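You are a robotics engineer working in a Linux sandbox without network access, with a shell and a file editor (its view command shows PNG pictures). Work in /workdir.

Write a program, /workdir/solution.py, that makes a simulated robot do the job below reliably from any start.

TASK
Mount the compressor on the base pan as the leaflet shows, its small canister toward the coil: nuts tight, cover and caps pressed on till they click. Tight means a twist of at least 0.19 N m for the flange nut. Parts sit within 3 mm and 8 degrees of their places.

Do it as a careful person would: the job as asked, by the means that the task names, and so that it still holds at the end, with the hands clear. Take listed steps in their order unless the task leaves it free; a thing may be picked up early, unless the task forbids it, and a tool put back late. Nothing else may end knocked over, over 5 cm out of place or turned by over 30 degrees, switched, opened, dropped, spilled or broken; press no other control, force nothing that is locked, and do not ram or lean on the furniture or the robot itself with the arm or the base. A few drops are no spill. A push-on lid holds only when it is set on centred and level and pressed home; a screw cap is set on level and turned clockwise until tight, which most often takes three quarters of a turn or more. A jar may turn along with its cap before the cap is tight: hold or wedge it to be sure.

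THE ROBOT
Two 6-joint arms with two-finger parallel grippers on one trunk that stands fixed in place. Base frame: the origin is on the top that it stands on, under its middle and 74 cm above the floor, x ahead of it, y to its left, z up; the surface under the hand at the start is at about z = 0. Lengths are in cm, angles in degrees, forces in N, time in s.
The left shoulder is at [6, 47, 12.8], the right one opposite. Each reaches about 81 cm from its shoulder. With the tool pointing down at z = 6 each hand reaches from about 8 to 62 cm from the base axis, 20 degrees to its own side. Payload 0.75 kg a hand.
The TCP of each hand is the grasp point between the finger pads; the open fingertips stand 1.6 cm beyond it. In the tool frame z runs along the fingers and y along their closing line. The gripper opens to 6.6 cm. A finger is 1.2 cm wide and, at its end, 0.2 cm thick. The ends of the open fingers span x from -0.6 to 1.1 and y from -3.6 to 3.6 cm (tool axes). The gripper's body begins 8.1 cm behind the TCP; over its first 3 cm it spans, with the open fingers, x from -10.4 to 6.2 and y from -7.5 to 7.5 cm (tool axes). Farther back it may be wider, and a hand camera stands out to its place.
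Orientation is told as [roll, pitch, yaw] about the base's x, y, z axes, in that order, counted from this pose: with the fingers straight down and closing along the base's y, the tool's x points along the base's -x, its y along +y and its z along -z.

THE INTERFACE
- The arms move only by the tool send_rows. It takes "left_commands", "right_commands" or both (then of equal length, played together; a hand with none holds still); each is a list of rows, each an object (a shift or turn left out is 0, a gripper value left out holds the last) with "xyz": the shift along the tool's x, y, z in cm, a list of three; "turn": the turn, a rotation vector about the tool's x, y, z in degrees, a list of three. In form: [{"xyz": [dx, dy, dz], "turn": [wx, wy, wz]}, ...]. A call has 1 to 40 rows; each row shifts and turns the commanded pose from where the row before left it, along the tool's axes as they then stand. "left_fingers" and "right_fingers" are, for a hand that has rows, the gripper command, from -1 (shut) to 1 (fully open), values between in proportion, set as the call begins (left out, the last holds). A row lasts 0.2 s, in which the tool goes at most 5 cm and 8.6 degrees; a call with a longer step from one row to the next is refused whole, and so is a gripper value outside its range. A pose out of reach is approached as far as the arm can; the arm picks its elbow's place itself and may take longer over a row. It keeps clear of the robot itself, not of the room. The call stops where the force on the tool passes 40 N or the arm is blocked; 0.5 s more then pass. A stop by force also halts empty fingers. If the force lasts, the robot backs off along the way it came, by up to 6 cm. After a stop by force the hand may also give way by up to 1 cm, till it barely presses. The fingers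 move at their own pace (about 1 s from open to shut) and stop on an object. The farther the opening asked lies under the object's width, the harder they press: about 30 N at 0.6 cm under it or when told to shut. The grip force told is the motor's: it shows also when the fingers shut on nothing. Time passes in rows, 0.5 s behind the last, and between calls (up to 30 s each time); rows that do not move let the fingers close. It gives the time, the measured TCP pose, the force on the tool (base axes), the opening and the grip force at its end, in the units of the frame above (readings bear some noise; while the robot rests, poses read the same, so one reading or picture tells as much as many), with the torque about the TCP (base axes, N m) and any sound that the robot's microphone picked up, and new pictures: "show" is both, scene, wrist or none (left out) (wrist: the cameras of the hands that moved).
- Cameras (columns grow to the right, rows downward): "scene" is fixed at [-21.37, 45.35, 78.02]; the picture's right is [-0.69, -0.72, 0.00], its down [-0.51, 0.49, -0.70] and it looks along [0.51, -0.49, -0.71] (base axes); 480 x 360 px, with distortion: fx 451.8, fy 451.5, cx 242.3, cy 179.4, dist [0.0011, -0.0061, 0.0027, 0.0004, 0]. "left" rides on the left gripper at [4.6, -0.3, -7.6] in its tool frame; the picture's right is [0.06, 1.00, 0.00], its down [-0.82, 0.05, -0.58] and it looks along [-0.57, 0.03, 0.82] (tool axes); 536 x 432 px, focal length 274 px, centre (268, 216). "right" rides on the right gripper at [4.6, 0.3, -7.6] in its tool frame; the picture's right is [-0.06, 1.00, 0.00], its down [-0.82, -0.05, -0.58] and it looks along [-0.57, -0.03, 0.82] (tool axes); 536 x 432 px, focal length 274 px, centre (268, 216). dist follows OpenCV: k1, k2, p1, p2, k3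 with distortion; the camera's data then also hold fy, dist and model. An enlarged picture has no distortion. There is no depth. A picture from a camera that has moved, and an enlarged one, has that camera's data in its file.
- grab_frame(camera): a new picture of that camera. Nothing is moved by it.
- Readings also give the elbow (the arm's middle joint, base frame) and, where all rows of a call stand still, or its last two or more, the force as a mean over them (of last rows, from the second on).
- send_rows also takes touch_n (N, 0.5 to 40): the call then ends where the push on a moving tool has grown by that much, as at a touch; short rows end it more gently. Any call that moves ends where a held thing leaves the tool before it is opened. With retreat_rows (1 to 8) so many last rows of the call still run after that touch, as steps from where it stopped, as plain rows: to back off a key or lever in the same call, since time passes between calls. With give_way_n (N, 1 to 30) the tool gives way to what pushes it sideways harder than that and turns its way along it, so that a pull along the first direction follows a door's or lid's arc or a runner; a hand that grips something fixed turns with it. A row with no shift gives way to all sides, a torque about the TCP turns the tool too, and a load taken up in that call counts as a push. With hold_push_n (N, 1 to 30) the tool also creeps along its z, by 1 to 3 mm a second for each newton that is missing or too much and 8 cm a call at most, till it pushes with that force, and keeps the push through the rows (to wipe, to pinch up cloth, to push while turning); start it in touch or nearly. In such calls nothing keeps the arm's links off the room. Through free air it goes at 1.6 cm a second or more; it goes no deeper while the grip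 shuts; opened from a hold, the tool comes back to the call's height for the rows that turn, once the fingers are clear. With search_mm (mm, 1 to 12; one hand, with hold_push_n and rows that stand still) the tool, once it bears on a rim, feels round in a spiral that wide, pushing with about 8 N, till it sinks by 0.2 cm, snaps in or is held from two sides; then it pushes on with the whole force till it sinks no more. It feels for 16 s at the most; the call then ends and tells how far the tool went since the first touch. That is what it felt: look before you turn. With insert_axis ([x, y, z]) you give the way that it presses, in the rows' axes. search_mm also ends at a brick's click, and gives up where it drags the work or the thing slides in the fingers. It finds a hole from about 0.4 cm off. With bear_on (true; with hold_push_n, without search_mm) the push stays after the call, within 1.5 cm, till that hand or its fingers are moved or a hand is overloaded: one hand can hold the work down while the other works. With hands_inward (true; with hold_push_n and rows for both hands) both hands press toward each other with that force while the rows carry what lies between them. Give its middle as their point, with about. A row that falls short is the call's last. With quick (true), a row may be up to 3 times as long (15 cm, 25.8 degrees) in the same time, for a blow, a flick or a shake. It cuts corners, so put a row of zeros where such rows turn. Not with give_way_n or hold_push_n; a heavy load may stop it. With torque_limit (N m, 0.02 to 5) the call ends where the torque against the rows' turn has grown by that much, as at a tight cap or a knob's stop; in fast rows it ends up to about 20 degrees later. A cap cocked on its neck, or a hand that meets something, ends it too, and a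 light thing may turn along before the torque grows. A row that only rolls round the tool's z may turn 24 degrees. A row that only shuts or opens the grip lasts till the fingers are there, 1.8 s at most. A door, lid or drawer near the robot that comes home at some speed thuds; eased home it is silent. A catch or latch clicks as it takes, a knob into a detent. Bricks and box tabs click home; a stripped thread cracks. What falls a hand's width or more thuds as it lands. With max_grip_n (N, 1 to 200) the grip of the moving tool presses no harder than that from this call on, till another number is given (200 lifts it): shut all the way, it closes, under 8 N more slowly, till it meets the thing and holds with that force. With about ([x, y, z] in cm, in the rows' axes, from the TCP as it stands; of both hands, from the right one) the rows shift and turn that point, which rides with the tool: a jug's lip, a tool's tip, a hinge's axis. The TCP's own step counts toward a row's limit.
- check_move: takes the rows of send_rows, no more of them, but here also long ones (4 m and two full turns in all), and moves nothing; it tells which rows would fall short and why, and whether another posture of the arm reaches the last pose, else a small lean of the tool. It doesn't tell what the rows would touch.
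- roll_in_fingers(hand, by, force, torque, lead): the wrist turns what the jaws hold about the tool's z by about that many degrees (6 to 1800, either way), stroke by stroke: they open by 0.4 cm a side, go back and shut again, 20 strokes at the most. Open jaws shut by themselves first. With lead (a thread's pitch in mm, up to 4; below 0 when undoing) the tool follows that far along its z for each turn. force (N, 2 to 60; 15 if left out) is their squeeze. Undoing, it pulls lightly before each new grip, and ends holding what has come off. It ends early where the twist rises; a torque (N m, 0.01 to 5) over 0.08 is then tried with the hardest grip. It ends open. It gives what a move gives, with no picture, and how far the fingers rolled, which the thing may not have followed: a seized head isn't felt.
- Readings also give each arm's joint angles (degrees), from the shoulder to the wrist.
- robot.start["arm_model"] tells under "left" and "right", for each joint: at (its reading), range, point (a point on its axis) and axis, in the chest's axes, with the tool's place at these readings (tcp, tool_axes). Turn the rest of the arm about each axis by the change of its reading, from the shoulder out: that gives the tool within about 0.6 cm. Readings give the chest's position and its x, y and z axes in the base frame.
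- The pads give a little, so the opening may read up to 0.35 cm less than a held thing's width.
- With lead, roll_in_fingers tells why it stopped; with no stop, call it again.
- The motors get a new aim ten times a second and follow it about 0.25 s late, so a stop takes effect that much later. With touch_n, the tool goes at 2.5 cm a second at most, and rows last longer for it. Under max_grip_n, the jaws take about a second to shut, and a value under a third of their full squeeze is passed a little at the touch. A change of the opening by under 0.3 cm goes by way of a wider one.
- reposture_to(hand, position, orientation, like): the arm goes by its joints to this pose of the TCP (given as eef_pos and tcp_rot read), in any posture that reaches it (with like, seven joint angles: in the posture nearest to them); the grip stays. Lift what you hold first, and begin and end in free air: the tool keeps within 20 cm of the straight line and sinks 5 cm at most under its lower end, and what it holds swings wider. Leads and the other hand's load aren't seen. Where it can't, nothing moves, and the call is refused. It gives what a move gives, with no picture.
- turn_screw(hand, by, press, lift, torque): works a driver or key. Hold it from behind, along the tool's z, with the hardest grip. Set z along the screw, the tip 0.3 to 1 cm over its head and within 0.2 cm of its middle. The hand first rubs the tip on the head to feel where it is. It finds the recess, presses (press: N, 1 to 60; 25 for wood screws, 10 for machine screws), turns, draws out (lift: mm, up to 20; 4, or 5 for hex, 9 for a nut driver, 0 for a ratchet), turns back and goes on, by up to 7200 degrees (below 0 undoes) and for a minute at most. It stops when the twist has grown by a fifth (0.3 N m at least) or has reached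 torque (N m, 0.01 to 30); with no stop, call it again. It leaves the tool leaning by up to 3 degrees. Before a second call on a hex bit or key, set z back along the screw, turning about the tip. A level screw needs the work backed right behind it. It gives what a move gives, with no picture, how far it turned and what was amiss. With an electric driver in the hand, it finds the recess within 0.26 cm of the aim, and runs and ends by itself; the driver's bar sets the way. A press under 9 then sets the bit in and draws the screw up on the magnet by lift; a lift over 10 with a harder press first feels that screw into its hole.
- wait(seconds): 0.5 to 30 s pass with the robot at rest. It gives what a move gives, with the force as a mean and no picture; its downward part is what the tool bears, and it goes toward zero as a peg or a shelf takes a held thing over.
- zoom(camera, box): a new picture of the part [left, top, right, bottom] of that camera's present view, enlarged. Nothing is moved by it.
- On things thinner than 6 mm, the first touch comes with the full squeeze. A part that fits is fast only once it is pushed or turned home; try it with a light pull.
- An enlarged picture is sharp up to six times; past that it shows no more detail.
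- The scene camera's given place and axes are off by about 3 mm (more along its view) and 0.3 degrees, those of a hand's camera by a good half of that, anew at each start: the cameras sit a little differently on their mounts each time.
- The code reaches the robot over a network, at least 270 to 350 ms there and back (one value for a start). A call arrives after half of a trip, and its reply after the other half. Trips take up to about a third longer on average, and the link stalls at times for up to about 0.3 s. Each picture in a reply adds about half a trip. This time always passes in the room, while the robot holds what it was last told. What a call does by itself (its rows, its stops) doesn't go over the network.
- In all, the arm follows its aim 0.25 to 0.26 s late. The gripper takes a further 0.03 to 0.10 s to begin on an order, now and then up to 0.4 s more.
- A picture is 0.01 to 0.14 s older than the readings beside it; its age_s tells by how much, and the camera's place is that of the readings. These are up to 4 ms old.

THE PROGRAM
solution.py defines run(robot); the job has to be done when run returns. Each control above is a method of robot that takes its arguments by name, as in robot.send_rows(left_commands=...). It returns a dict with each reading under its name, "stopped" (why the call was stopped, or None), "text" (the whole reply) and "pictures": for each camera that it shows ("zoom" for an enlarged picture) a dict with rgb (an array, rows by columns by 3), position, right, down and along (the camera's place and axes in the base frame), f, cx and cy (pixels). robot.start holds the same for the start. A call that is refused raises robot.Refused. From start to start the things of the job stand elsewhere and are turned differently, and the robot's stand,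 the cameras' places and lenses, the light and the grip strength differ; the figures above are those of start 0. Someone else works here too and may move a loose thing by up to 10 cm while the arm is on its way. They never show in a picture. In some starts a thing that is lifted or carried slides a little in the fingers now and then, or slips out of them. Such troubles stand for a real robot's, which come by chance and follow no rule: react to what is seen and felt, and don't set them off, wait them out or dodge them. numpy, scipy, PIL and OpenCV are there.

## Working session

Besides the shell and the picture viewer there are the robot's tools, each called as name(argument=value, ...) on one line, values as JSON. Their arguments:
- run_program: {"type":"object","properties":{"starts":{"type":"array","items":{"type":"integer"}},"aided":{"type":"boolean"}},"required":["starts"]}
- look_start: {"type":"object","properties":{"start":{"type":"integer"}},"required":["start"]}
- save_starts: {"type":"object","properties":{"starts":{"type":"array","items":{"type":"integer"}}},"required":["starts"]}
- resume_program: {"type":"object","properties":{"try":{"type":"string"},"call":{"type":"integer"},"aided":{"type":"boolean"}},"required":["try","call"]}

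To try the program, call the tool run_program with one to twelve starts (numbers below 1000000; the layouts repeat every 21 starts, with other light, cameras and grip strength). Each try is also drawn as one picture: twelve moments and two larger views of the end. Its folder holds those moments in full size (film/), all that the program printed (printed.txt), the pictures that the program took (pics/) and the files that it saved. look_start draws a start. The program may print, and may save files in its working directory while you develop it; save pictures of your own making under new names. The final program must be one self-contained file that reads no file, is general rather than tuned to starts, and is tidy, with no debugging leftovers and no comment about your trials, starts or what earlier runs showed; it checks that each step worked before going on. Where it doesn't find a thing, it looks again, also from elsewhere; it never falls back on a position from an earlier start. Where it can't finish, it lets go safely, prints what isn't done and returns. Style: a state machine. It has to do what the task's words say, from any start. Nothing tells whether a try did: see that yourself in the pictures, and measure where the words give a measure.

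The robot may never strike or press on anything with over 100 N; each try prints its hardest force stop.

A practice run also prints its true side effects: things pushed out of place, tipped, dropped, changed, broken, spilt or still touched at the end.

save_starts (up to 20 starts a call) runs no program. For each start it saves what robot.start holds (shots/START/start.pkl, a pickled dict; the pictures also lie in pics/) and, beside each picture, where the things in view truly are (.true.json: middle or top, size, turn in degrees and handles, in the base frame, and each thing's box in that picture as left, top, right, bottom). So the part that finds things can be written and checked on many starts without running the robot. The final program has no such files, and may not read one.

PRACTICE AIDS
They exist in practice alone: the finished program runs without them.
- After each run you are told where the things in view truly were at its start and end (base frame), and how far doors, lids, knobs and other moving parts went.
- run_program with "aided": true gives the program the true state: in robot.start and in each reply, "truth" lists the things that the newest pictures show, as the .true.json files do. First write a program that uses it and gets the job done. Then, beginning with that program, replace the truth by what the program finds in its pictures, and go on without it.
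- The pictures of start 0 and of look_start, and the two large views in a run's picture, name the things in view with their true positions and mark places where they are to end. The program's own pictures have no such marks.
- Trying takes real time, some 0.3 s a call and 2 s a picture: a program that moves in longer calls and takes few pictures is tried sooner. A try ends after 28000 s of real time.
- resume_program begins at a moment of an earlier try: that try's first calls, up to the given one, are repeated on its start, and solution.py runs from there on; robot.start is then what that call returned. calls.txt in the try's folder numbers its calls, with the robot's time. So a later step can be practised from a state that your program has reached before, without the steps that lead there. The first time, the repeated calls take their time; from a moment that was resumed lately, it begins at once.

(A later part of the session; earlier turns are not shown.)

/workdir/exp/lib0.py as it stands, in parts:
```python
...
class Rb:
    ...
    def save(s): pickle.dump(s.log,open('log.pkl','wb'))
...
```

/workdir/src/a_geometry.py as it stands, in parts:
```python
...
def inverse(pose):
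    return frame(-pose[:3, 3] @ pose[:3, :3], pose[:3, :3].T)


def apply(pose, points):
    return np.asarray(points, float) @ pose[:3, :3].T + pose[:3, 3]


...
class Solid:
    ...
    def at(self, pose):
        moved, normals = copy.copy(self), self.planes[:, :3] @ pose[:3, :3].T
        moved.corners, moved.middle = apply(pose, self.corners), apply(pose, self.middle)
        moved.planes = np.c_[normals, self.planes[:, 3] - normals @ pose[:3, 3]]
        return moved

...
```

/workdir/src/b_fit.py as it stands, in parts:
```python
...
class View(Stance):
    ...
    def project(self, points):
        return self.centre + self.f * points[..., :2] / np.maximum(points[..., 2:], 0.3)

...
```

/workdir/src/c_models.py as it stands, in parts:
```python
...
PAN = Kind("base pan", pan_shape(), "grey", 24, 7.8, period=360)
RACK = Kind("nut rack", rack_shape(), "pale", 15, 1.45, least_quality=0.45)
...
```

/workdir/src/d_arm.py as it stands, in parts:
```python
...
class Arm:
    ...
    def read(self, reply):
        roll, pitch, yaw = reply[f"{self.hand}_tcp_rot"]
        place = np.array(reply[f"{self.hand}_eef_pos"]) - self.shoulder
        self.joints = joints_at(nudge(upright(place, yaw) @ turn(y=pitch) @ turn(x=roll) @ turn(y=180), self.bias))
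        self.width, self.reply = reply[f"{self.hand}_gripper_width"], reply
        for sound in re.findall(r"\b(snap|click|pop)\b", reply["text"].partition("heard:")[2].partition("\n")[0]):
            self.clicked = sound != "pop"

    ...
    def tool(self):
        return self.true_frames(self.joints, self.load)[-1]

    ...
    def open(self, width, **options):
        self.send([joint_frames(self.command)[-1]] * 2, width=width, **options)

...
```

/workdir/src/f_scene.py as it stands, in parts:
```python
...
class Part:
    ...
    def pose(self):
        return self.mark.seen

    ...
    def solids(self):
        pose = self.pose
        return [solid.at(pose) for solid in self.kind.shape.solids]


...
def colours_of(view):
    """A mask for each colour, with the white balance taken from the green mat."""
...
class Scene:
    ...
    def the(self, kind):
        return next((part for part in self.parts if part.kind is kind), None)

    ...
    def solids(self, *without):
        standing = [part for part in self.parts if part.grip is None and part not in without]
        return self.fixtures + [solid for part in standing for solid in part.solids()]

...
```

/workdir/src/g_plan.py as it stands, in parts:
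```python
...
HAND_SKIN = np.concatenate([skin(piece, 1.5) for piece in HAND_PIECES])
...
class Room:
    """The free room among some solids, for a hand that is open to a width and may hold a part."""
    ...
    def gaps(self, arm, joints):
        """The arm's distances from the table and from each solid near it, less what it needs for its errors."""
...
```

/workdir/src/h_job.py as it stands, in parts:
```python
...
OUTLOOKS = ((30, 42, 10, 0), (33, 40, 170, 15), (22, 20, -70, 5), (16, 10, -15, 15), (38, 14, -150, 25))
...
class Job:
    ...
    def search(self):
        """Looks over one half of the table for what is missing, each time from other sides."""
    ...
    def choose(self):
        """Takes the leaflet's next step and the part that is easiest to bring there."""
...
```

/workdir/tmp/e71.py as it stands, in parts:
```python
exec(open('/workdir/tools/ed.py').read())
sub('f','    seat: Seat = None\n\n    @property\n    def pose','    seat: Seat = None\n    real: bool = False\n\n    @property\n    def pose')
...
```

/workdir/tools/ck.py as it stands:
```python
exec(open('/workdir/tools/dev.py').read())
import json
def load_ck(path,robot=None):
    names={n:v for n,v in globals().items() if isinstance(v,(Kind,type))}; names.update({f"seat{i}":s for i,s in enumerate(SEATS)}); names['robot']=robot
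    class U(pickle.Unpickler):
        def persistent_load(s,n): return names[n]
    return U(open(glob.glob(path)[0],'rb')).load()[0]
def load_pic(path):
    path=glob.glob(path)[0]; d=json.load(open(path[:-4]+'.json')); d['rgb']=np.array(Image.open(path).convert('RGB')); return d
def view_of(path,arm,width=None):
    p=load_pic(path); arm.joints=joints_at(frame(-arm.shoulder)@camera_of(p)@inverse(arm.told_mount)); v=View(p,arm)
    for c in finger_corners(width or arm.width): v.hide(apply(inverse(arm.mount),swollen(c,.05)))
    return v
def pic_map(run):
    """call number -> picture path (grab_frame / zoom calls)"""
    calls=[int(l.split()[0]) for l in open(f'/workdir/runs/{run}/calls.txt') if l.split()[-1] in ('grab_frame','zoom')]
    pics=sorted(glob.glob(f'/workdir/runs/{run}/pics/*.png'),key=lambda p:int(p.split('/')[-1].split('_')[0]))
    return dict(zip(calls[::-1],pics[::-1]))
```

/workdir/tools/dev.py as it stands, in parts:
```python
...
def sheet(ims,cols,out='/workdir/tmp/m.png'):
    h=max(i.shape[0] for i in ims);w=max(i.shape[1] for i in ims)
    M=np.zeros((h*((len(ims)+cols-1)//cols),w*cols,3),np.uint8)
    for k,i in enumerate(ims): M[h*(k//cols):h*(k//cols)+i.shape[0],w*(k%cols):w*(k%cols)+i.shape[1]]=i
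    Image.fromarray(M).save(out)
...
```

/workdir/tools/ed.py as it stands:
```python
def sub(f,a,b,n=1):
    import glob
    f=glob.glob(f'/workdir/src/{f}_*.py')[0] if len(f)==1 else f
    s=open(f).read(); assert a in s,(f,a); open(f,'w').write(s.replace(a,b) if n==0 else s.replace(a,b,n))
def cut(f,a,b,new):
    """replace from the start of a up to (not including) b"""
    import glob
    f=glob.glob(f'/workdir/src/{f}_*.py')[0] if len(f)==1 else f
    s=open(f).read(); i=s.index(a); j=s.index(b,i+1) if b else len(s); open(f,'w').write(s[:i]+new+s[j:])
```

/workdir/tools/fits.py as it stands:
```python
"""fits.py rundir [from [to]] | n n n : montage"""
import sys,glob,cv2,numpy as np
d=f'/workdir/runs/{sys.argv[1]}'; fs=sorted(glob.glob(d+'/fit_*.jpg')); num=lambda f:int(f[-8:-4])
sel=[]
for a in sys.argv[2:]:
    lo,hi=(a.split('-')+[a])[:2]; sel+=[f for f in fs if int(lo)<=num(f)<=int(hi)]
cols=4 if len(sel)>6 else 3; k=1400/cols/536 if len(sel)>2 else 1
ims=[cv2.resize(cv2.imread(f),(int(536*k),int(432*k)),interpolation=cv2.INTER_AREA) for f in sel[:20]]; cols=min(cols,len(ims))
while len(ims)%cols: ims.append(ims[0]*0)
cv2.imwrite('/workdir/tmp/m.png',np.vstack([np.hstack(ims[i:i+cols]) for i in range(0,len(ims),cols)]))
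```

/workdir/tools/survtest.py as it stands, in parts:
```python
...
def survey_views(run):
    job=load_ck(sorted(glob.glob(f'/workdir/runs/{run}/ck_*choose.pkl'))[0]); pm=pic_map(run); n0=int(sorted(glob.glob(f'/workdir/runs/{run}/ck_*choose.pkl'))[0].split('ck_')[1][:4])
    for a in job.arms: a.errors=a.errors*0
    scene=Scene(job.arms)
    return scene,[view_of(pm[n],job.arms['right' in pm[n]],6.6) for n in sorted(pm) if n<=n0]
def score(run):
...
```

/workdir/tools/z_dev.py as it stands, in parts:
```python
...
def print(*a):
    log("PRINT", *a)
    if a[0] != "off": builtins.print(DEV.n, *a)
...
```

View /workdir/runs/042_start13/film.png

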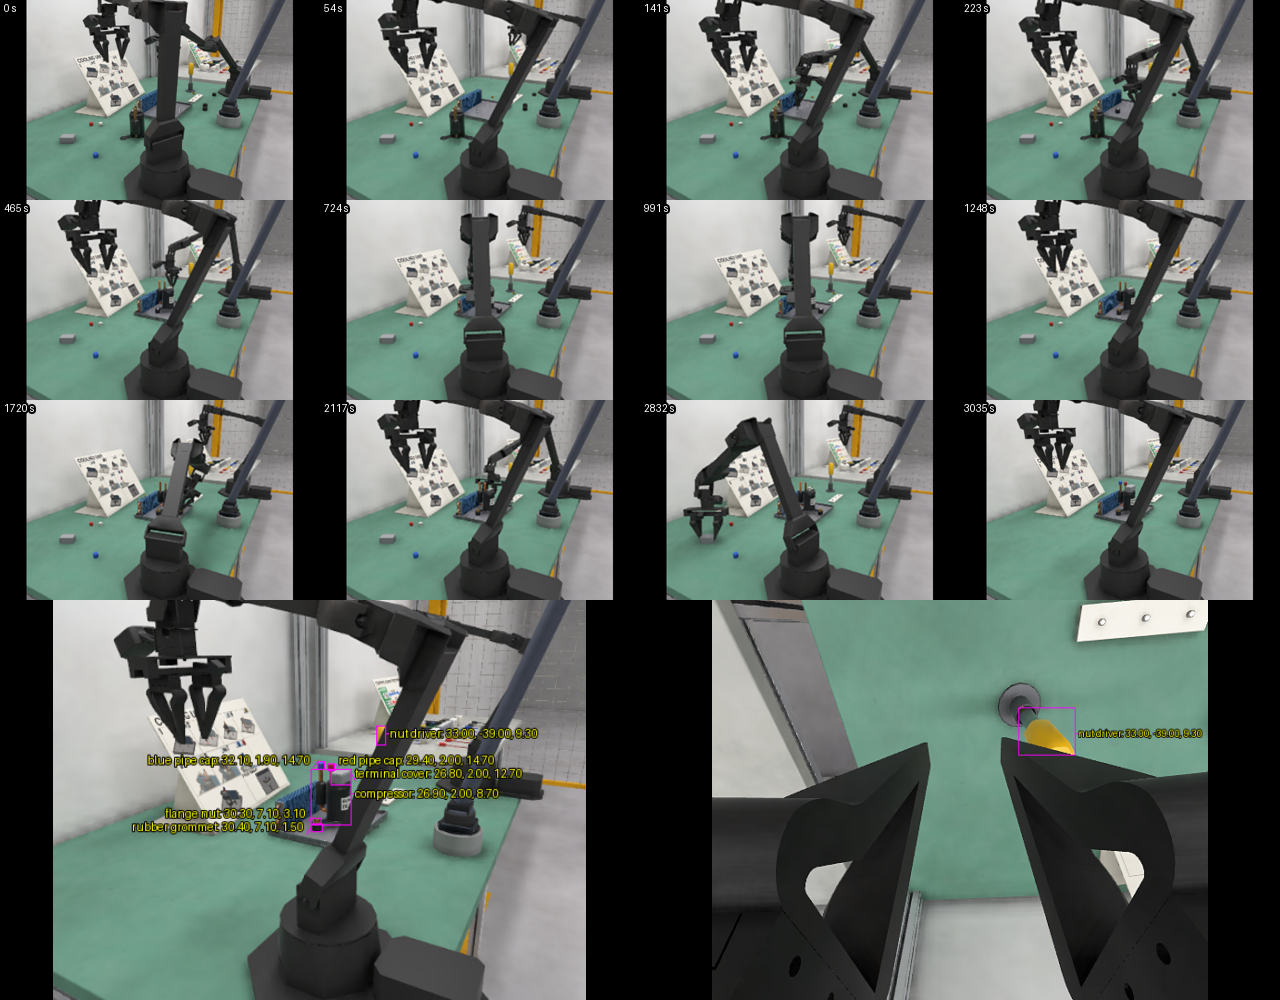

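```bash
cd /workdir; ls runs/042_start13 | grep -v -E "^(ck_|fit_)"; W=190 tools/lg 042_start3 186 292
```

```text
calls.txt
film
film.png
log.txt
moves.txt
pics
printed.txt
solution.py
[186] lower 9 miss [-0.09 -0.04 -0.31] lead [-0.12 1.36 0.91 -0.28 -0.8 0.56]
[186] STATE release grommet right w2.2
[189] STATE check grommet right w3.81
[191] fit grommet q0.98 s0.89 at[32.07 -4.89 0.72] yaw164.9 tilt0.7 truth[31.9, -5.0, 1.5] yaw-7.0 tilt0 err[0.18 0.12 0.02]
[191] STATE choose grommet right w3.81
[191] STATE approach compressor right w3.81 cost0.1 stroke0.0 lean-0 to seat3
[196] fit compressor q0.47 s0.93 at[20.13 23.79 0.24] yaw-53.0 tilt0.2 truth[20.4, 23.8, 6.4] yaw97.0 tilt0 err[-0.27 -0.04 0.24]
[196] fit compressor q0.40 s0.93 at[20.14 23.82 0.42] yaw-52.7 tilt1.0 truth[20.4, 23.8, 6.4] yaw97.0 tilt0 err[-0.36 0.06 0.41]
[196] STATE grasp compressor left w6.59 cost0.1 stroke0.0 lean-0 to seat3
[200] fit compressor q0.44 s0.90 at[20.21 23.76 0.11] yaw-53.0 tilt0.1 truth[20.4, 23.8, 6.4] yaw97.0 tilt0 err[-0.2 -0.05 0.11]
[200] fit compressor q0.44 s0.90 at[20.14 23.8 0.18] yaw-51.9 tilt0.3 truth[20.4, 23.8, 6.4] yaw97.0 tilt0 err[-0.24 -0.04 0.18]
[210] lower 9 miss [-0.09 0.15 0.09] lead [-0.26 0.85 0.75 0.3 -0.06 0.12]
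[213] fit compressor q0.34 s0.69 at[19.95 23.99 0.01] yaw-55.8 tilt0.3 truth[20.2, 24.0, 6.4] yaw94.0 tilt0 err[-0.21 -0.02 0.01]
[213] fit compressor q0.38 s0.73 at[19.95 23.92 -0.32] yaw-57.2 tilt1.5 truth[20.2, 24.0, 6.4] yaw94.0 tilt0 err[-0.35 0.06 -0.32]
[213] STATE carry compressor left w5.55
[216] fit compressor q0.37 s0.65 at[19.68 24.43 2.03] yaw-56.6 tilt0.5 truth[19.9, 24.4, 8.4] yaw93.0 tilt0 err[-0.27 0.02 0.03]
[216] fit compressor q0.38 s0.68 at[19.68 24.46 2. ] yaw-56.5 tilt1.4 truth[19.9, 24.4, 8.4] yaw93.0 tilt0 err[-0.07 0.03 -0. ]
[217] STATE align compressor left w5.55
[219] fit landmark q0.45 s0.43 at[31.33 0.36 -0.62] yaw-1.3 tilt0.8 
[219] fit landmark q0.43 s0.52 at[31.68 0.02 0.19] yaw5.5 tilt1.4 
[222] fit landmark q0.46 s0.42 at[31.24 0.39 -0.78] yaw-2.2 tilt1.0 
[222] fit landmark q0.43 s0.51 at[31.19 0.08 0.21] yaw0.0 tilt1.2 
[225] fit base pan q0.64 s0.29 at[31.4 0.39 -0.74] yaw0.3 tilt0.9 truth[31.0, 0.0, 3.9] yaw-90.0 tilt0 err[0.42 0.33 -0.74]
[225] PRINT compressor, align: the seat is not where it was seen
[225] STATE recover compressor left w5.52
[226] STATE carry compressor left w5.52
[229] fit compressor q0.45 s0.68 at[32.88 -1.52 17.79] yaw-0.6 tilt12.0 truth[32.2, 0.0, 23.2] yaw150.0 tilt11 err[-0.16 -0.49 0.85]
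[229] fit compressor q0.36 s0.72 at[32.7 -1.5 17.8] yaw-8.4 tilt11.2 truth[32.2, 0.0, 23.2] yaw150.0 tilt11 err[-0.23 -0.48 0.88]
[230] STATE align compressor left w5.52
[232] fit landmark q0.55 s0.26 at[31.2 -0.18 0.14] yaw0.7 tilt0.1 
[232] fit landmark q0.60 s0.28 at[31.18 -0.05 0.55] yaw0.9 tilt1.0 
[234] fit compressor q0.46 s0.68 at[26.64 2.7 4.9 ] yaw-0.5 tilt0.4 truth[26.6, 3.2, 10.7] yaw150.0 tilt1 err[0.01 -0.46 0.6 ]
[234] fit compressor q0.45 s0.68 at[26.64 2.7 4.91] yaw-0.4 tilt0.4 truth[26.6, 3.2, 10.7] yaw150.0 tilt1 err[0.01 -0.46 0.61]
[237] fit landmark q0.54 s0.25 at[31.25 -0.08 0.12] yaw0.7 tilt0.1 
[237] fit landmark q0.64 s0.28 at[31.24 0.01 0.64] yaw0.2 tilt1.3 
[239] fit compressor q0.46 s0.72 at[26.45 2.7 4.87] yaw0.6 tilt0.7 truth[26.6, 3.1, 10.8] yaw151.0 tilt1 err[-0.07 -0.41 0.47]
[239] fit compressor q0.44 s0.69 at[26.62 2.71 4.83] yaw0.7 tilt0.4 truth[26.6, 3.1, 10.8] yaw151.0 tilt1 err[-0.01 -0.41 0.43]
[242] fit landmark q0.61 s0.24 at[31.26 -0.06 0.18] yaw0.7 tilt0.1 
[245] fit landmark q0.12 s0.31 at[31.35 0.07 0.1 ] yaw2.2 tilt0.2 
[245] fit landmark q0.30 s0.61 at[32.27 -0.87 1.19] yaw1.3 tilt1.6 
[248] fit landmark q0.31 s0.26 at[31.52 -0.03 0.16] yaw0.6 tilt0.1 
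[248] fit landmark q0.49 s0.25 at[32.08 0.23 -0. ] yaw-0.9 tilt0.6 
[251] fit landmark q0.66 s0.24 at[31.26 -0.04 0.17] yaw0.6 tilt0.1 
[254] fit base pan q0.52 s0.32 at[31.23 -0.21 0.81] yaw-0.0 tilt1.2 truth[31.0, 0.0, 3.9] yaw-90.0 tilt0 err[0.25 -0.28 0.81]
[254] fit base pan q0.52 s0.32 at[31.24 -0.14 0.83] yaw-0.0 tilt0.9 truth[31.0, 0.0, 3.9] yaw-90.0 tilt0 err[0.19 -0.18 0.83]
[254] PRINT compressor, align: the seat is not where it was seen
[254] STATE recover compressor left w5.5
[255] STATE carry compressor left w5.5
[258] fit compressor q0.41 s0.70 at[26.76 2.74 16.98] yaw3.0 tilt2.7 truth[26.9, 2.9, 22.9] yaw154.0 tilt3 err[-0.09 -0.46 0.47]
[258] fit compressor q0.41 s0.69 at[26.77 2.74 16.99] yaw4.6 tilt2.8 truth[26.9, 2.9, 22.9] yaw154.0 tilt3 err[-0.09 -0.47 0.48]
[259] STATE align compressor left w5.5
[261] fit landmark q0.62 s0.24 at[31.25 0.02 0.66] yaw-0.3 tilt1.3 
[264] fit landmark q0.29 s0.34 at[32.03 0.46 0.76] yaw1.2 tilt1.2 
[264] fit landmark q0.31 s0.45 at[32.3 0.56 0.6 ] yaw6.9 tilt5.6 
[267] fit landmark q0.43 s0.25 at[31.22 0.3 0.67] yaw-0.8 tilt1.3 
[267] fit landmark q0.46 s0.28 at[32.25 -0.05 0.48] yaw-0.4 tilt1.5 
[270] fit landmark q0.57 s0.24 at[31.21 0.04 0.75] yaw-0.3 tilt1.3 
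[270] fit landmark q0.65 s0.24 at[31.17 0.02 1.02] yaw-0.6 tilt1.4 
[273] fit base pan q0.53 s0.32 at[31.22 -0.12 0.73] yaw0.0 tilt1.3 truth[31.0, 0.0, 3.9] yaw-90.0 tilt0 err[0.25 -0.21 0.72]
[273] fit base pan q0.56 s0.32 at[31.26 -0.06 0.64] yaw-0.5 tilt1.9 truth[31.0, 0.0, 3.9] yaw-90.0 tilt0 err[0.14 -0.11 0.64]
[273] PRINT compressor, align: the seat is not where it was seen
[273] STATE recover compressor left w5.5
[274] STATE carry compressor left w5.5
[277] fit compressor q0.43 s0.70 at[26.8 2.35 17.51] yaw2.3 tilt1.3 truth[26.8, 2.6, 23.5] yaw153.0 tilt2 err[-0.1 -0.36 0.41]
[277] fit compressor q0.32 s0.73 at[26.62 2.33 17.46] yaw2.4 tilt1.3 truth[26.8, 2.6, 23.5] yaw153.0 tilt2 err[-0.06 -0.36 0.35]
[279] STATE align compressor left w5.5
[281] fit compressor q0.24 s0.71 at[42.91 62.71 0.92] yaw121.5 tilt1.1 truth[42.3, 62.8, 6.6] yaw-86.0 tilt2 err[0.73 -0.1 0.72]
[281] fit compressor q0.31 s0.75 at[42.91 62.71 0.63] yaw123.9 tilt1.7 truth[42.3, 62.8, 6.6] yaw-86.0 tilt2 err[0.62 0.1 0.43]
[281] STATE insert compressor left w5.5
[285] lower 3 miss [-0.23 -0.01 -0.64] lead [0.36 0.77 1.02 -0. -0.55 -0.32]
[288] lower 3 miss [-0.24 -0.02 -0.9 ] lead [0.38 1.13 0.53 0.01 0.28 -0.26]
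[290] lower 2 miss [-0.29 -0.04 -0.97] lead [0.32 1.48 0.78 -0.07 -0.38 -0.25]
[290] PRINT compressor, insert: the part does not go down
[290] STATE recover compressor left w5.5
[291] STATE carry compressor left w5.5
```

```bash
cd /workdir && W=170 tools/lg 042_start18 152 190; tools/mv 042_start18 160 173 | cut -c1-200 | tail -22
```

```text
[155] lower 10 miss [0.06 -0.04 -0.17] lead [0.01 1.27 0.84 0.09 -0.89 -0.51]
[155] STATE release grommet right w2.24
[158] STATE check grommet right w3.77
[160] fit grommet q0.91 s0.90 at[23. -9.3 0.79] yaw0.4 tilt0.6 truth[23.2, -10.0, 1.5] yaw6.0 tilt0 err[-0.2 0.7 0.09]
[160] STATE choose grommet right w3.77
[160] STATE approach grommet right w3.77 cost3.7 stroke0.0 lean29 to seat2
[165] fit grommet q0.99 s1.00 at[28.77 -47.12 0.16] yaw-0.0 tilt0.1 truth[28.4, -47.6, 0.8] yaw97.0 tilt0 err[0.37 0.48 0.16]
[165] STATE grasp grommet right w6.56 cost3.3 stroke0.0 lean29 to seat2
[169] fit grommet q0.99 s1.00 at[28.69 -47.07 0. ] yaw-0.0 tilt0.0 truth[28.4, -47.6, 0.8] yaw97.0 tilt0 err[0.29 0.53 0. ]
[173] lower 3 miss [0. -0.07 -1.83] lead [0.29 2.19 1.44 -2.46 -2.1 3.24]
[173] PRINT grommet, grasp: the fingers did not get round the part
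[173] STATE recover grommet right w3.76
[176] STATE choose grommet right w4.95
[176] STATE approach grommet right w4.95 cost3.4 stroke0.0 lean29 to seat2
[180] fit grommet q0.99 s1.00 at[28.63 -47.05 0.04] yaw-0.0 tilt0.0 truth[28.4, -47.6, 0.8] yaw97.0 tilt0 err[0.23 0.55 0.04]
[180] STATE grasp grommet right w6.56 cost3.3 stroke0.0 lean29 to seat2
[184] fit grommet q0.99 s1.00 at[28.71 -47.04 -0.02] yaw-0.0 tilt0.1 truth[28.4, -47.6, 0.8] yaw97.0 tilt0 err[0.31 0.56 -0.02]
[188] lower 3 miss [-0.01 -0.01 -1.87] lead [0.24 2.74 1.33 -2.9 -2.23 3.75]
[188] PRINT grommet, grasp: the fingers did not get round the part
[188] STATE recover grommet right w3.77
161 r rows2 [0. 0. 0. 0. 0. 0.] {'right_fingers': 1.0} pos[24.09 -9.8 6.35] F[3.1 5.6 -1.4] T[-0.05 0.07 0.1] w6.56 g0.1
162 r rows40 [18.38 -11.57 -5.69 21. 5.2 -141.3 ] pos[27.66 -47.3 15.22] F[-0.6 1.6 1.9] T[0.01 0.13 0.03] w6.56 g0.1
163 r rows5 [-3.76 -0.2 6.42 0.2 -0.1 -0.3 ] pos[27.6 -47.45 7.66] F[0.0 0.4 3.0] T[-0.04 0.08 -0.02] w6.56 g0.2
166 r rows2 [0. 0. 0. 0. 0. 0.] {'right_fingers': 0.14242424242424256} pos[27.52 -47.44 7.5] F[2.6 3.4 -0.1] T[-0.08 0.03 -0.07] w3.76 g0.1
167 r rows6 [-1.51 -0.8 2.56 0.7 0.5 -0.7 ] pos[27.89 -47.01 4.73] F[1.5 -0.7 3.6] T[-0.05 0.07 -0.02] w3.76 g0.0
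170 r rows1 [0.04 0.13 0.39 0. 0. 0. ] pos[27.89 -46.97 4.54] F[-0.3 0.7 3.4] T[-0.04 0.12 0.03] w3.76 g0.1
 glide [0.1 -0.03 -0.31] went [0.02 0.05 -0.17 -0.01 -0.01 0.59] lead [-0.22 0.72 0.81 -0.39 -1. 0.62]
171 r rows2 [-0.18 0. 0.42 0. 0. 0. ] pos[27.89 -47.04 4.42] F[0.1 0.3 3.0] T[-0.06 0.09 -0.02] w3.76 g0.1
 glide [0.04 -0.04 -0.45] went [0. -0.07 -0.12 -0.07 0.05 -0.15] lead [-0.33 1.04 0.9 -1.04 -1.09 1.37]
172 r rows2 [-0.34 -0.19 0.32 0. 0. 0. ] pos[27.93 -47.02 4.22] F[0.0 -1.1 2.7] T[-0.03 0.03 0.01] w3.76 g0.1
 glide [0. -0. -0.45] went [0.04 0.02 -0.2 0.07 -0.04 -0.46] lead [0.33 1.63 1.14 -1.71 -1.52 2.4 ]
173 r rows2 [-0.22 -0.02 0.39 0. 0. 0. ] pos[27.96 -46.98 4.03] F[0.7 -0.8 3.4] T[-0.03 0.06 -0.03] w3.76 g0.0
 glide [0. -0. -0.45] went [0.03 0.04 -0.19 0.07 -0.05 -0.06] lead [0.29 2.19 1.44 -2.46 -2.1 3.24]
```

```bash
cd /workdir && W=170 tools/lg 042_start11 468 510; python3 tools/fits.py 042_start11 6 476-500
```

```text
[468] fit flange nut q0.74 s0.59 at[7.44 -14.96 -0.01] yaw22.0 tilt1.1 truth[7.5, -15.0, 0.5] yaw112.0 tilt0 err[-0.05 0.04 -0.01]
[468] STATE carry flange nut right w1.21
[471] fit flange nut q0.72 s0.59 at[7.58 -14.64 2.6 ] yaw21.6 tilt0.8 truth[7.7, -14.7, 3.1] yaw112.0 tilt1 err[-0.11 0.06 0. ]
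[472] STATE align flange nut right w1.21
[474] fit landmark q0.27 s0.85 at[28.68 -4.85 0.31] yaw2.7 tilt0.0 
[474] fit landmark q0.22 s1.00 at[28.71 -4.51 0.31] yaw2.3 tilt0.9 
[477] fit landmark q0.06 s0.64 at[28.71 -3.99 0.26] yaw1.1 tilt0.0 
[477] fit landmark q0.12 s0.18 at[28.34 -3.95 0.32] yaw0.1 tilt2.1 
[480] fit landmark q0.20 s1.00 at[28.57 -4.4 0.29] yaw1.8 tilt0.1 
[480] fit landmark q0.22 s1.00 at[28.66 -4.6 0.33] yaw2.6 tilt1.6 
[483] fit landmark q0.10 s1.00 at[28.71 -4.83 0.31] yaw2.6 tilt0.0 
[483] fit landmark q0.22 s1.00 at[28.61 -4.15 0.49] yaw0.8 tilt0.3 
[486] fit base pan q0.23 s0.46 at[30.03 -4.3 0.28] yaw2.1 tilt0.0 truth[30.5, -9.8, 3.9] yaw-88.0 tilt0 err[-0.47 5.5 0.28]
[486] fit base pan q0.34 s0.50 at[30. -4.62 0.29] yaw2.1 tilt2.2 truth[30.5, -9.8, 3.9] yaw-88.0 tilt0 err[-0.35 5.23 0.29]
[488] PRINT flange nut, align: the seat is not where it was seen
[488] STATE recover flange nut right w1.21
[489] STATE carry flange nut right w1.21
[492] fit flange nut q0.71 s0.59 at[19.5 -2.37 19.01] yaw171.1 tilt3.3 truth[19.9, -2.4, 19.5] yaw-99.0 tilt3 err[-0.37 0.02 0.01]
[493] STATE align flange nut right w1.21
[495] fit landmark q0.09 s0.46 at[28.8 -4.5 0.26] yaw2.1 tilt0.0 
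[495] fit landmark q0.11 s0.36 at[28.62 -4.85 0.23] yaw3.6 tilt2.1 
[498] fit landmark q0.20 s1.00 at[28.59 -3.99 0.29] yaw1.1 tilt0.0 
[498] fit landmark q0.23 s1.00 at[28.63 -4.37 0.44] yaw1.7 tilt0.6 
[501] fit landmark q0.00 s0.00 at[29.25 -4.2 0.4 ] yaw1.6 tilt0.0 
[501] fit landmark q0.00 s0.00 at[29.22 -4.28 0.39] yaw1.6 tilt0.0 
[504] fit landmark q0.06 s0.75 at[28.84 -4.53 0.26] yaw2.1 tilt0.0 
[504] fit landmark q0.09 s0.23 at[28.48 -4.8 0.23] yaw3.3 tilt2.0 
[507] fit base pan q0.22 s0.43 at[30.04 -4.49 0.3 ] yaw2.1 tilt0.0 truth[30.5, -9.8, 3.9] yaw-88.0 tilt0 err[-0.46 5.32 0.3 ]
[507] fit base pan q0.33 s0.43 at[30.04 -5.4 0.33] yaw2.0 tilt2.4 truth[30.5, -9.8, 3.9] yaw-88.0 tilt0 err[-0.36 4.53 0.33]
[509] PRINT flange nut, align: the seat is not where it was seen
[509] STATE recover flange nut right w1.21
[510] STATE carry flange nut right w1.21
```

```bash
cd /workdir && grep "fit base pan" runs/042_start11/log.txt | sed -E 's/moved\[[^]]*\]//; s/truth.*err/err/' | tr -s ' ' | sed -n 5,24p | cut -c1-120; echo; grep -h "fit base pan" runs/042_start{0,5,8,10,13,15,16,17,19}/log.txt | python3 -c "
import sys,re,numpy as np
R=[]
for l in sys.stdin:
    m=re.search(r'^\[(\d+).*q([\d.]+) shown([\d.]+).*err\[(.*)\]',l)
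    if m: R.append([int(m[1]),float(m[2]),float(m[3]),np.hypot(*map(float,m[4].split()[:2]))])
R=np.array(R)
for name,S in (('survey',R[R[:,0]<50]),('later',R[R[:,0]>=50])):
    for lab,Q in (('good',S[S[:,3]<1.8]),('bad',S[S[:,3]>=1.8])):
        if len(Q): print(name,lab,len(Q),'q',np.percentile(Q[:,1],[0,10,50,90,100]).round(2),'shown',np.percentile(Q[:,2],[0,10,50,90,100]).round(2))
"; W=150 tools/lg 042_start8 446 472;  tools/mv 042_start8 452 470 | cut -c1-260
```

```text
[40 75s] fit base pan q0.70 shown0.28 at[31.43 -9.13 0.62] yaw0.0 tilt0.4 err[0.44 0.85 0.62]
[40 75s] fit base pan q0.60 shown0.81 at[ 31.52 -10.09 0.16] yaw0.4 tilt0.3 err[ 0.5 -0.08 0.16]
[40 75s] fit base pan q0.71 shown0.80 at[ 31.52 -10.34 0.67] yaw0.6 tilt0.9 err[ 0.49 -0.28 0.67]
[333 570s] fit base pan q0.89 shown0.13 at[30.34 -9.8 -0.44] yaw0.8 tilt0.1 err[-0.36 -0.11 -0.44]
[335 577s] fit base pan q0.32 shown0.18 at[29.03 0.15 -0.2 ] yaw1.9 tilt0.2 err[-1.68 9.85 -0.2 ]
[335 577s] fit base pan q0.36 shown0.21 at[26.57 -3.24 -1.24] yaw1.4 tilt10.8 err[-4.86 6.44 -1.31]
[335 577s] fit base pan q0.24 shown0.20 at[29.55 0.05 -1.14] yaw-5.1 tilt0.4 err[-1.18 9.73 -1.14]
[335 577s] fit base pan q0.43 shown0.22 at[29.13 -1.03 -1.31] yaw-6.0 tilt5.3 err[-1.5 8.32 -1.32]
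[335 577s] fit base pan q0.30 shown0.19 at[28.14 -0.61 -0.37] yaw6.8 tilt0.2 err[-2.57 9.08 -0.37]
[335 577s] fit base pan q0.18 shown0.35 at[25.16 -4.52 -2.78] yaw4.8 tilt5.7 err[-5.91 5.07 -2.79]
[335 577s] fit base pan q0.25 shown0.18 at[31.28 -0.98 -0.7 ] yaw-17.3 tilt0.3 err[ 0.56 8.71 -0.7 ]
[335 577s] fit base pan q0.45 shown0.19 at[29.52 -0.47 -0.46] yaw-9.6 tilt7.4 err[-1.39 8.78 -0.49]
[335 577s] fit base pan q0.18 shown0.25 at[24.84 -4.52 0.21] yaw14.9 tilt0.1 err[-5.85 5.18 0.21]
[335 577s] fit base pan q0.17 shown0.35 at[25.25 -5.03 -2.64] yaw7.0 tilt5.2 err[-5.8 4.59 -2.66]
[335 577s] fit base pan q0.23 shown0.19 at[32.86 -0.89 -0.29] yaw-27.3 tilt0.2 err[ 2.15 8.81 -0.29]
[335 577s] fit base pan q0.23 shown0.21 at[31.53 -0.63 -0.31] yaw-23.5 tilt4.6 err[ 0.56 8.91 -0.32]
[335 577s] fit base pan q0.40 shown0.24 at[25.66 -3.38 -0.11] yaw25.9 tilt0.2 err[-5.02 6.32 -0.11]
[335 577s] fit base pan q0.26 shown0.27 at[24.72 -2.61 -1.76] yaw26.2 tilt6.0 err[-6.31 6.86 -1.78]
[335 577s] fit base pan q0.21 shown0.16 at[31.14 2.73 0.11] yaw-37.9 tilt0.0 err[ 0.45 12.43 0.11]
[335 577s] fit base pan q0.18 shown0.21 at[33.19 -1.05 -0.82] yaw-33.5 tilt2.9 err[ 2.42 8.47 -0.83]

survey good 53 q [0.36 0.6  0.69 0.75 0.78] shown [0.12 0.23 0.9  1.   1.  ]
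survey bad 9 q [0.56 0.57 0.66 0.73 0.73] shown [0.87 0.89 0.93 1.   1.  ]
later good 444 q [0.17 0.24 0.45 0.75 0.98] shown [0.08 0.11 0.17 0.27 0.47]
later bad 1584 q [0.   0.18 0.25 0.37 0.78] shown [0.   0.12 0.19 0.28 0.5 ]
[447] fit flange nut q0.78 s1.00 at[30.24 5.53 2.4 ] yaw24.8 tilt0.1 truth[30.4, 5.6, 3.1] yaw55.0 tilt0 err[-0.17 -0.07 -0.2 ]
[451] fit base pan q0.31 s0.22 at[29.72 -0.44 0.25] yaw1.4 tilt0.1 truth[30.0, 0.5, 3.9] yaw-85.0 tilt0 err[-0.27 -0.94 0.25]
[451] fit base pan q0.54 s0.24 at[29.74 0.38 -0.05] yaw5.4 tilt0.9 truth[30.0, 0.5, 3.9] yaw-85.0 tilt0 err[-0.32 -0.14 -0.05]
[453] fit base pan q0.55 s0.27 at[29.65 0.82 0.2 ] yaw5.2 tilt0.1 truth[30.0, 0.5, 3.9] yaw-85.0 tilt0 err[-0.36 0.32 0.2 ]
[453] fit base pan q0.65 s0.28 at[29.92 1.12 -0.75] yaw5.4 tilt0.6 truth[30.0, 0.5, 3.9] yaw-85.0 tilt0 err[-0.11 0.64 -0.75]
[453] STATE choose flange nut left w2.87
[453] STATE approach flange nut left w2.87 cost2.4 stroke0.0 lean20 to seat5
[456] !! ['stops so far: 1, the hardest at 49 N', 'stopped in row 16 (right hand): the force on the tool passed its limit at 49 N (the readings are fr
[456] PRINT flange nut, approach: the arm was stopped on its way
[456] STATE recover flange nut right w6.59
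[459] STATE choose flange nut right w6.58
[459] STATE approach flange nut right w6.58 cost2.4 stroke0.0 lean20 to seat5
[461] !! ['stops so far: 2, the hardest at 63 N', 'stopped in row 6 (right hand): the force on the tool passed its limit at 63 N (the readings are fro
[461] PRINT flange nut, approach: the arm was stopped on its way
[461] STATE recover flange nut right w6.59
[464] STATE choose flange nut right w6.58
[464] STATE approach flange nut right w6.58 cost2.4 stroke0.0 lean20 to seat5
[466] !! ['stops so far: 3, the hardest at 63 N', 'stopped in row 6 (right hand): the force on the tool passed its limit at 58 N (the readings are fro
[466] PRINT flange nut, approach: the arm was stopped on its way
[466] STATE recover flange nut right w6.58
[469] STATE choose flange nut right w6.58
[469] STATE approach flange nut right w6.58 cost2.4 stroke0.0 lean20 to seat5
454 l rows34 [-13.83 22.58 -27.99 -12.6 -12.6 81. ] pos[28.29 45.86 29.89] F[5.1 -0.9 4.4] T[-0.06 -0.03 0.08] w2.87 g0.0
455 r rows2 [0. 0. 0. 0. 0. 0.] {'right_fingers': 1.0} pos[27.74 -46.14 30.06] F[-0.4 -0.5 -0.8] T[-0.03 -0.07 -0.03] w6.58 g0.0
456 r rows21 [-10.28 12.15 20.75 -1. 19.9 -2.5 ] pos[31.85 -35.75 18.55] F[3.2 0.8 3.6] T[-0.08 -0.14 -0.06] w6.59 g0.2 stopped in row 16 (right hand): the force on the tool passed its limit at 49 N (
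457 r rows3 [0. 0. 0. 0. 0. 0.] pos[31.84 -35.84 18.58] F[2.4 -0.7 3.1] T[-0.17 -0.08 -0.1] w6.59 g0.3 None ['stops so far: 1 the hardest at 49 N']
458 r rows2 [0. 0. 0. 0. 0. 0.] {'right_fingers': 1.0} pos[31.83 -35.84 18.58] F[0.8 1.0 2.6] T[-0.12 -0.1 -0.08] w6.59 g0.3 None ['stops so far: 1 the hardest at 49 N']
459 r rows12 [1. -0.06 -3.39 -0.4 -0.9 0.2 ] pos[31.79 -35.73 21.52] F[0.1 0.6 -4.3] T[0.0 -0.12 0.09] w6.58 g0.1 None ['stops so far: 1 the hardest at 49 N']
460 r rows2 [0. 0. 0. 0. 0. 0.] {'right_fingers': 1.0} pos[31.81 -35.71 21.59] F[1.1 -0.4 -3.1] T[0.03 -0.12 0.06] w6.58 g0.1 None ['stops so far: 1 the hardest at 49 N']
461 r rows9 [-4.4 2.08 13.78 0.2 5.2 -3.2 ] pos[31.98 -35.07 18.78] F[-3.9 -1.4 -0.5] T[-0.04 -0.05 -0.06] w6.59 g0.0 stopped in row 6 (right hand): the force on the tool passed its limit at 63 N (the
462 r rows3 [0. 0. 0. 0. 0. 0.] pos[31.91 -35.19 18.85] F[-5.3 -1.6 -2.1] T[0.01 0.04 -0.06] w6.58 g0.1 None ['stops so far: 2 the hardest at 63 N']
463 r rows2 [0. 0. 0. 0. 0. 0.] {'right_fingers': 1.0} pos[31.93 -35.18 18.86] F[-4.7 -0.7 -1.8] T[0.02 0.02 -0.04] w6.58 g0.1 None ['stops so far: 2 the hardest at 63 N']
464 r rows12 [0.84 -0. -3.43 -0.3 -0.8 0.1 ] pos[32.24 -35.01 21.79] F[-0.8 0.1 -5.6] T[0.09 -0.06 0.05] w6.58 g0.0 None ['stops so far: 2 the hardest at 63 N']
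465 r rows2 [0. 0. 0. 0. 0. 0.] {'right_fingers': 1.0} pos[32.27 -35.01 21.86] F[-1.0 -0.4 -3.6] T[0.06 -0.06 0.04] w6.58 g0.0 None ['stops so far: 2 the hardest at 63 N']
466 r rows9 [-4.05 1.32 14.23 0.3 5.1 -2.1 ] pos[32.33 -34.29 18.71] F[-3.7 -2.0 -1.5] T[0.05 -0.09 -0.07] w6.58 g0.1 stopped in row 6 (right hand): the force on the tool passed its limit at 58 N (the
467 r rows3 [0. 0. 0. 0. 0. 0.] pos[32.24 -34.36 18.75] F[-7.0 -2.6 -3.4] T[0.04 -0.11 -0.07] w6.58 g0.0 None ['stops so far: 3 the hardest at 63 N']
468 r rows2 [0. 0. 0. 0. 0. 0.] {'right_fingers': 1.0} pos[32.26 -34.36 18.76] F[-6.2 -2.0 -2.0] T[0.08 -0.03 -0.04] w6.58 g0.0 None ['stops so far: 3 the hardest at 63 N']
469 r rows12 [0.89 0.04 -3.41 -0.3 -0.8 0.1 ] pos[32.6 -34.27 21.74] F[-2.0 -0.8 -5.5] T[0.1 -0.13 0.06] w6.58 g0.0 None ['stops so far: 3 the hardest at 63 N']
470 r rows2 [0. 0. 0. 0. 0. 0.] {'right_fingers': 1.0} pos[32.62 -34.27 21.82] F[-1.1 -0.1 -3.7] T[0.05 -0.05 0.01] w6.58 g0.1 None ['stops so far: 3 the hardest at 63 N']
```

```bash
cd /workdir && cat > tmp/drv.py <<'EOF'
exec(open('/workdir/tools/ck.py').read())
for d in sorted(glob.glob('/workdir/runs/042_*')):
    job=load_ck(sorted(glob.glob(d+'/ck_*choose.pkl'))[0]); s=job.scene
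    print(d[-11:],len(s.fixtures),(s.fixtures[-1].middle-s.the(PAN).pose[:3,3]).round(1),s.the(RACK) and (s.the(RACK).pose[:3,3]-s.the(PAN).pose[:3,3]).round(1), s.the(PAN).pose[:3,3].round(1))
job=load_ck('/workdir/runs/042_start8/ck_0456_recover.pkl'); s=job.scene; a=job.arm
print(s.fixtures[-1].middle,a.tool[:3,3],a.reply['right_eef_pos'],a.errors.round(2)); print(Room(s.solids(),a.width).gaps(a,a.joints))
job=load_ck('/workdir/runs/042_start18/ck_0173_recover.pkl'); s=job.scene; a=job.arm
print(a.joints,a.tool.round(2)); P=apply(a.tool,HAND_SKIN)-a.shoulder*(1,1,0); i=np.hypot(P[:,0],P[:,1]).argmin(); print(P[i],HAND_SKIN[i],Room(s.solids(job.part),a.width).gaps(a,a.joints).round(1),s.fixtures[-1].middle)
EOF
python3 tmp/drv.py
```

```text
/042_start0 11 [  1.6 -38.7   8.9] [ -7.1 -25.   -0.3] [30.9  0.2  0.3]
042_start10 11 [  2.4 -38.4   9. ] [ -6.8 -24.8  -0.2] [30.6 -5.1  0.2]
042_start11 11 [  2.6 -39.2   8.6] [ -7.  -24.9  -0.5] [ 30.8 -10.    0.6]
042_start13 11 [  2.2 -39.2   9. ] [ -6.8 -25.1  -0.2] [30.8  0.7  0.2]
042_start15 11 [  2.5 -38.4   8.8] [ -6.8 -25.9  -0.4] [26.  -4.1  0.3]
042_start16 11 [  2.3 -38.6   8.6] [ -6.4 -24.9  -0.6] [31.   0.3  0.6]
042_start17 11 [  2.1 -39.1   9. ] [ -7.  -25.1  -0.1] [30.6 -0.2  0.2]
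042_start18 11 [  2.9 -39.4   8.9] [ -6.7 -25.1  -0.1] [30.7 -9.4  0.3]
042_start19 11 [  2.7 -39.6   9. ] [ -6.5 -25.2  -0.1] [31.3  1.1  0.1]
/042_start3 11 [  2.4 -38.7   8.8] [ -6.8 -24.9  -0.4] [31.1  0.2  0.4]
/042_start5 11 [  2.  -38.8   9. ] [ -6.8 -25.2  -0.1] [30.6  0.2  0.2]
/042_start8 11 [-17.6 -54.8   9. ] [ -6.8 -25.4  -0.1] [31.  -0.   0.1]
[ 13.333 -54.833   9.15 ] [ 31.668 -35.436  18.579] [31.85, -35.75, 18.55] [-0.78 -0.36 -0.11  1.83 -1.29  4.14 -0.57 -0.29 -0.15  0.03 -0.03 -0.   -0.02  0.01  0.    0.   -0.24  0.   -0.03 -0.04  0.01  0.    0.    0.  ]
[19.961 16.855]
[ 24.251 -20.46  156.51  -44.28   39.994 -85.439] [[  0.67  -0.64   0.37  28.06]
 [ -0.56  -0.77  -0.31 -46.48]
 [  0.49   0.    -0.87   3.89]
 [  0.     0.     0.     1.  ]]
[10.499  0.425 12.733] [ -3.4   7.5 -12. ] [4.9 2.8 1.6 1.  2.9 2.4] [ 33.6  -48.8    9.15]
```

```bash
cd /workdir && python3 -c "
from PIL import Image
a=Image.open('runs/042_start18/film.png'); print(a.size)
import glob
print(sorted(glob.glob('runs/042_start18/film/*')))
a.crop((0,600,1280,1000)).save('tmp/m.png')"
```

```text
(1280, 1000)
['runs/042_start18/film/00_0s.png', 'runs/042_start18/film/01_27s.png', 'runs/042_start18/film/02_55s.png', 'runs/042_start18/film/03_78s.png', 'runs/042_start18/film/04_112s.png', 'runs/042_start18/film/05_143s.png', 'runs/042_start18/film/06_188s.png', 'runs/042_start18/film/07_239s.png', 'runs/042_start18/film/08_300s.png', 'runs/042_start18/film/09_371s.png', 'runs/042_start18/film/10_488s.png', 'runs/042_start18/film/11_590s.png']
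```

View /workdir/tmp/m.png

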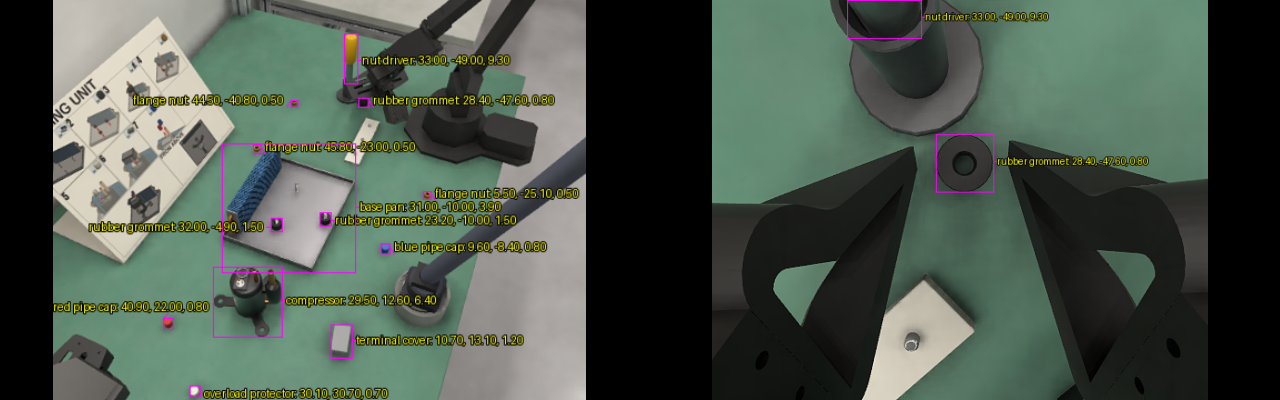

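```bash
cd /workdir && cat > tmp/drv2.py <<'EOF'
import sys; run=sys.argv[1]; sys.argv=sys.argv[:1]
exec(open('/workdir/tools/survtest.py').read())
scene,views=survey_views(run); print(len(views))
ims=[]
for v in views:
    if v.arm.hand!='right': continue
    c=colours_of(v); im=v.rgb.astype(np.uint8).copy()
    p=v.project(apply(inverse(v.camera),np.array([[33,-39,14.],[13.3,-54.8,14]])))
    print(p.round(), v.at(v.smooth,p).round(), v.at(c['brass'],p), v.at(v.clear,p))
    e=c['brass']^ndimage.binary_erosion(c['brass']); im[e]=(255,0,255); ims.append(im)
sheet([cv2.resize(i,None,fx=.8,fy=.8) for i in ims],3)
EOF
python3 tmp/drv2.py 042_start8 | tr -d '\n' | cut -c1-1200
```

```text
Traceback (most recent call last):
  File "/workdir/tmp/drv2.py", line 3, in <module>
    scene,views=survey_views(run); print(len(views))
                ~~~~~~~~~~~~^^^^^
  File "<string>", line 14, in survey_views
IndexError: list index out of range
```

View /workdir/tmp/m.png

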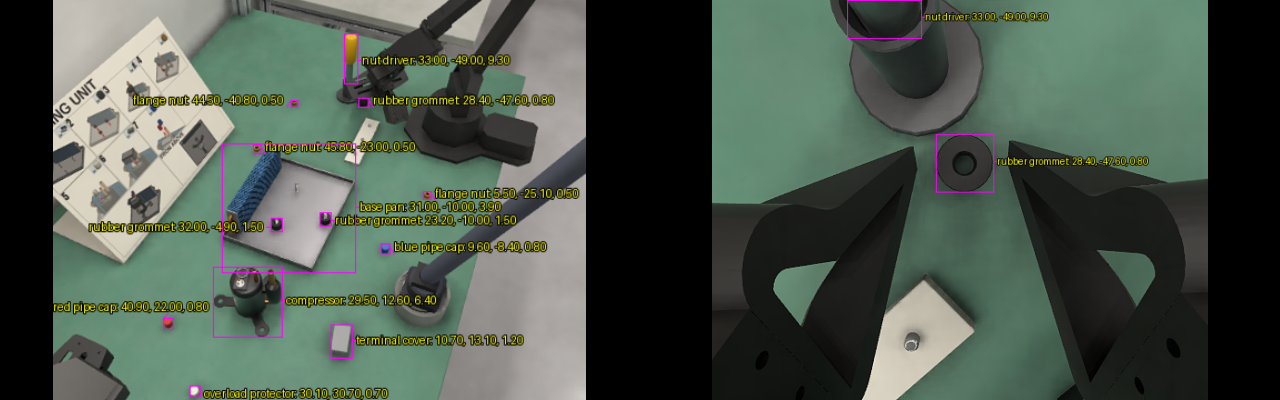

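```bash
cd /workdir && sed -i 's/run=sys.argv\[1\]/RUN=sys.argv[1]/; s/survey_views(run)/survey_views(RUN)/' tmp/drv2.py && python3 - <<'EOF'
exec(open('/workdir/tools/ed.py').read())
sub('/workdir/tools/survtest.py',"    return scene,[view_of(pm[n],job.arms['right' in pm[n]],6.6) for n in sorted(pm) if n<=n0]","    V=[view_of(pm[n],job.arms['right' in pm[n]],6.6) for n in sorted(pm) if n<=n0]\n    return scene,[v for a in job.arms for v in [v for v in V if v.arm is a][-len(OUTLOOKS):]]")
EOF
python3 tmp/drv2.py 042_start8 | tr -d '\n' | cut -c1-1200
```

```text
10[[ 310.  117.] [ -48. -190.]] [[255. 231. 123.] [131. 125. 123.]] [ True False] [1 0][[269. 143.] [404. 335.]] [[255. 255. 166.] [107. 150. 127.]] [False False] [1 1][[   -93.   -225.] [ -4760. -34587.]] [[116. 158. 135.] [116. 158. 135.]] [False False] [0 0][[ -171.   237.] [-2424.  -566.]] [[ 28.  28.  26.] [112. 147. 126.]] [False False] [0 0][[1180. -128.] [3669.  314.]] [[115. 154. 133.] [110. 154. 131.]] [False False] [0 0]
```

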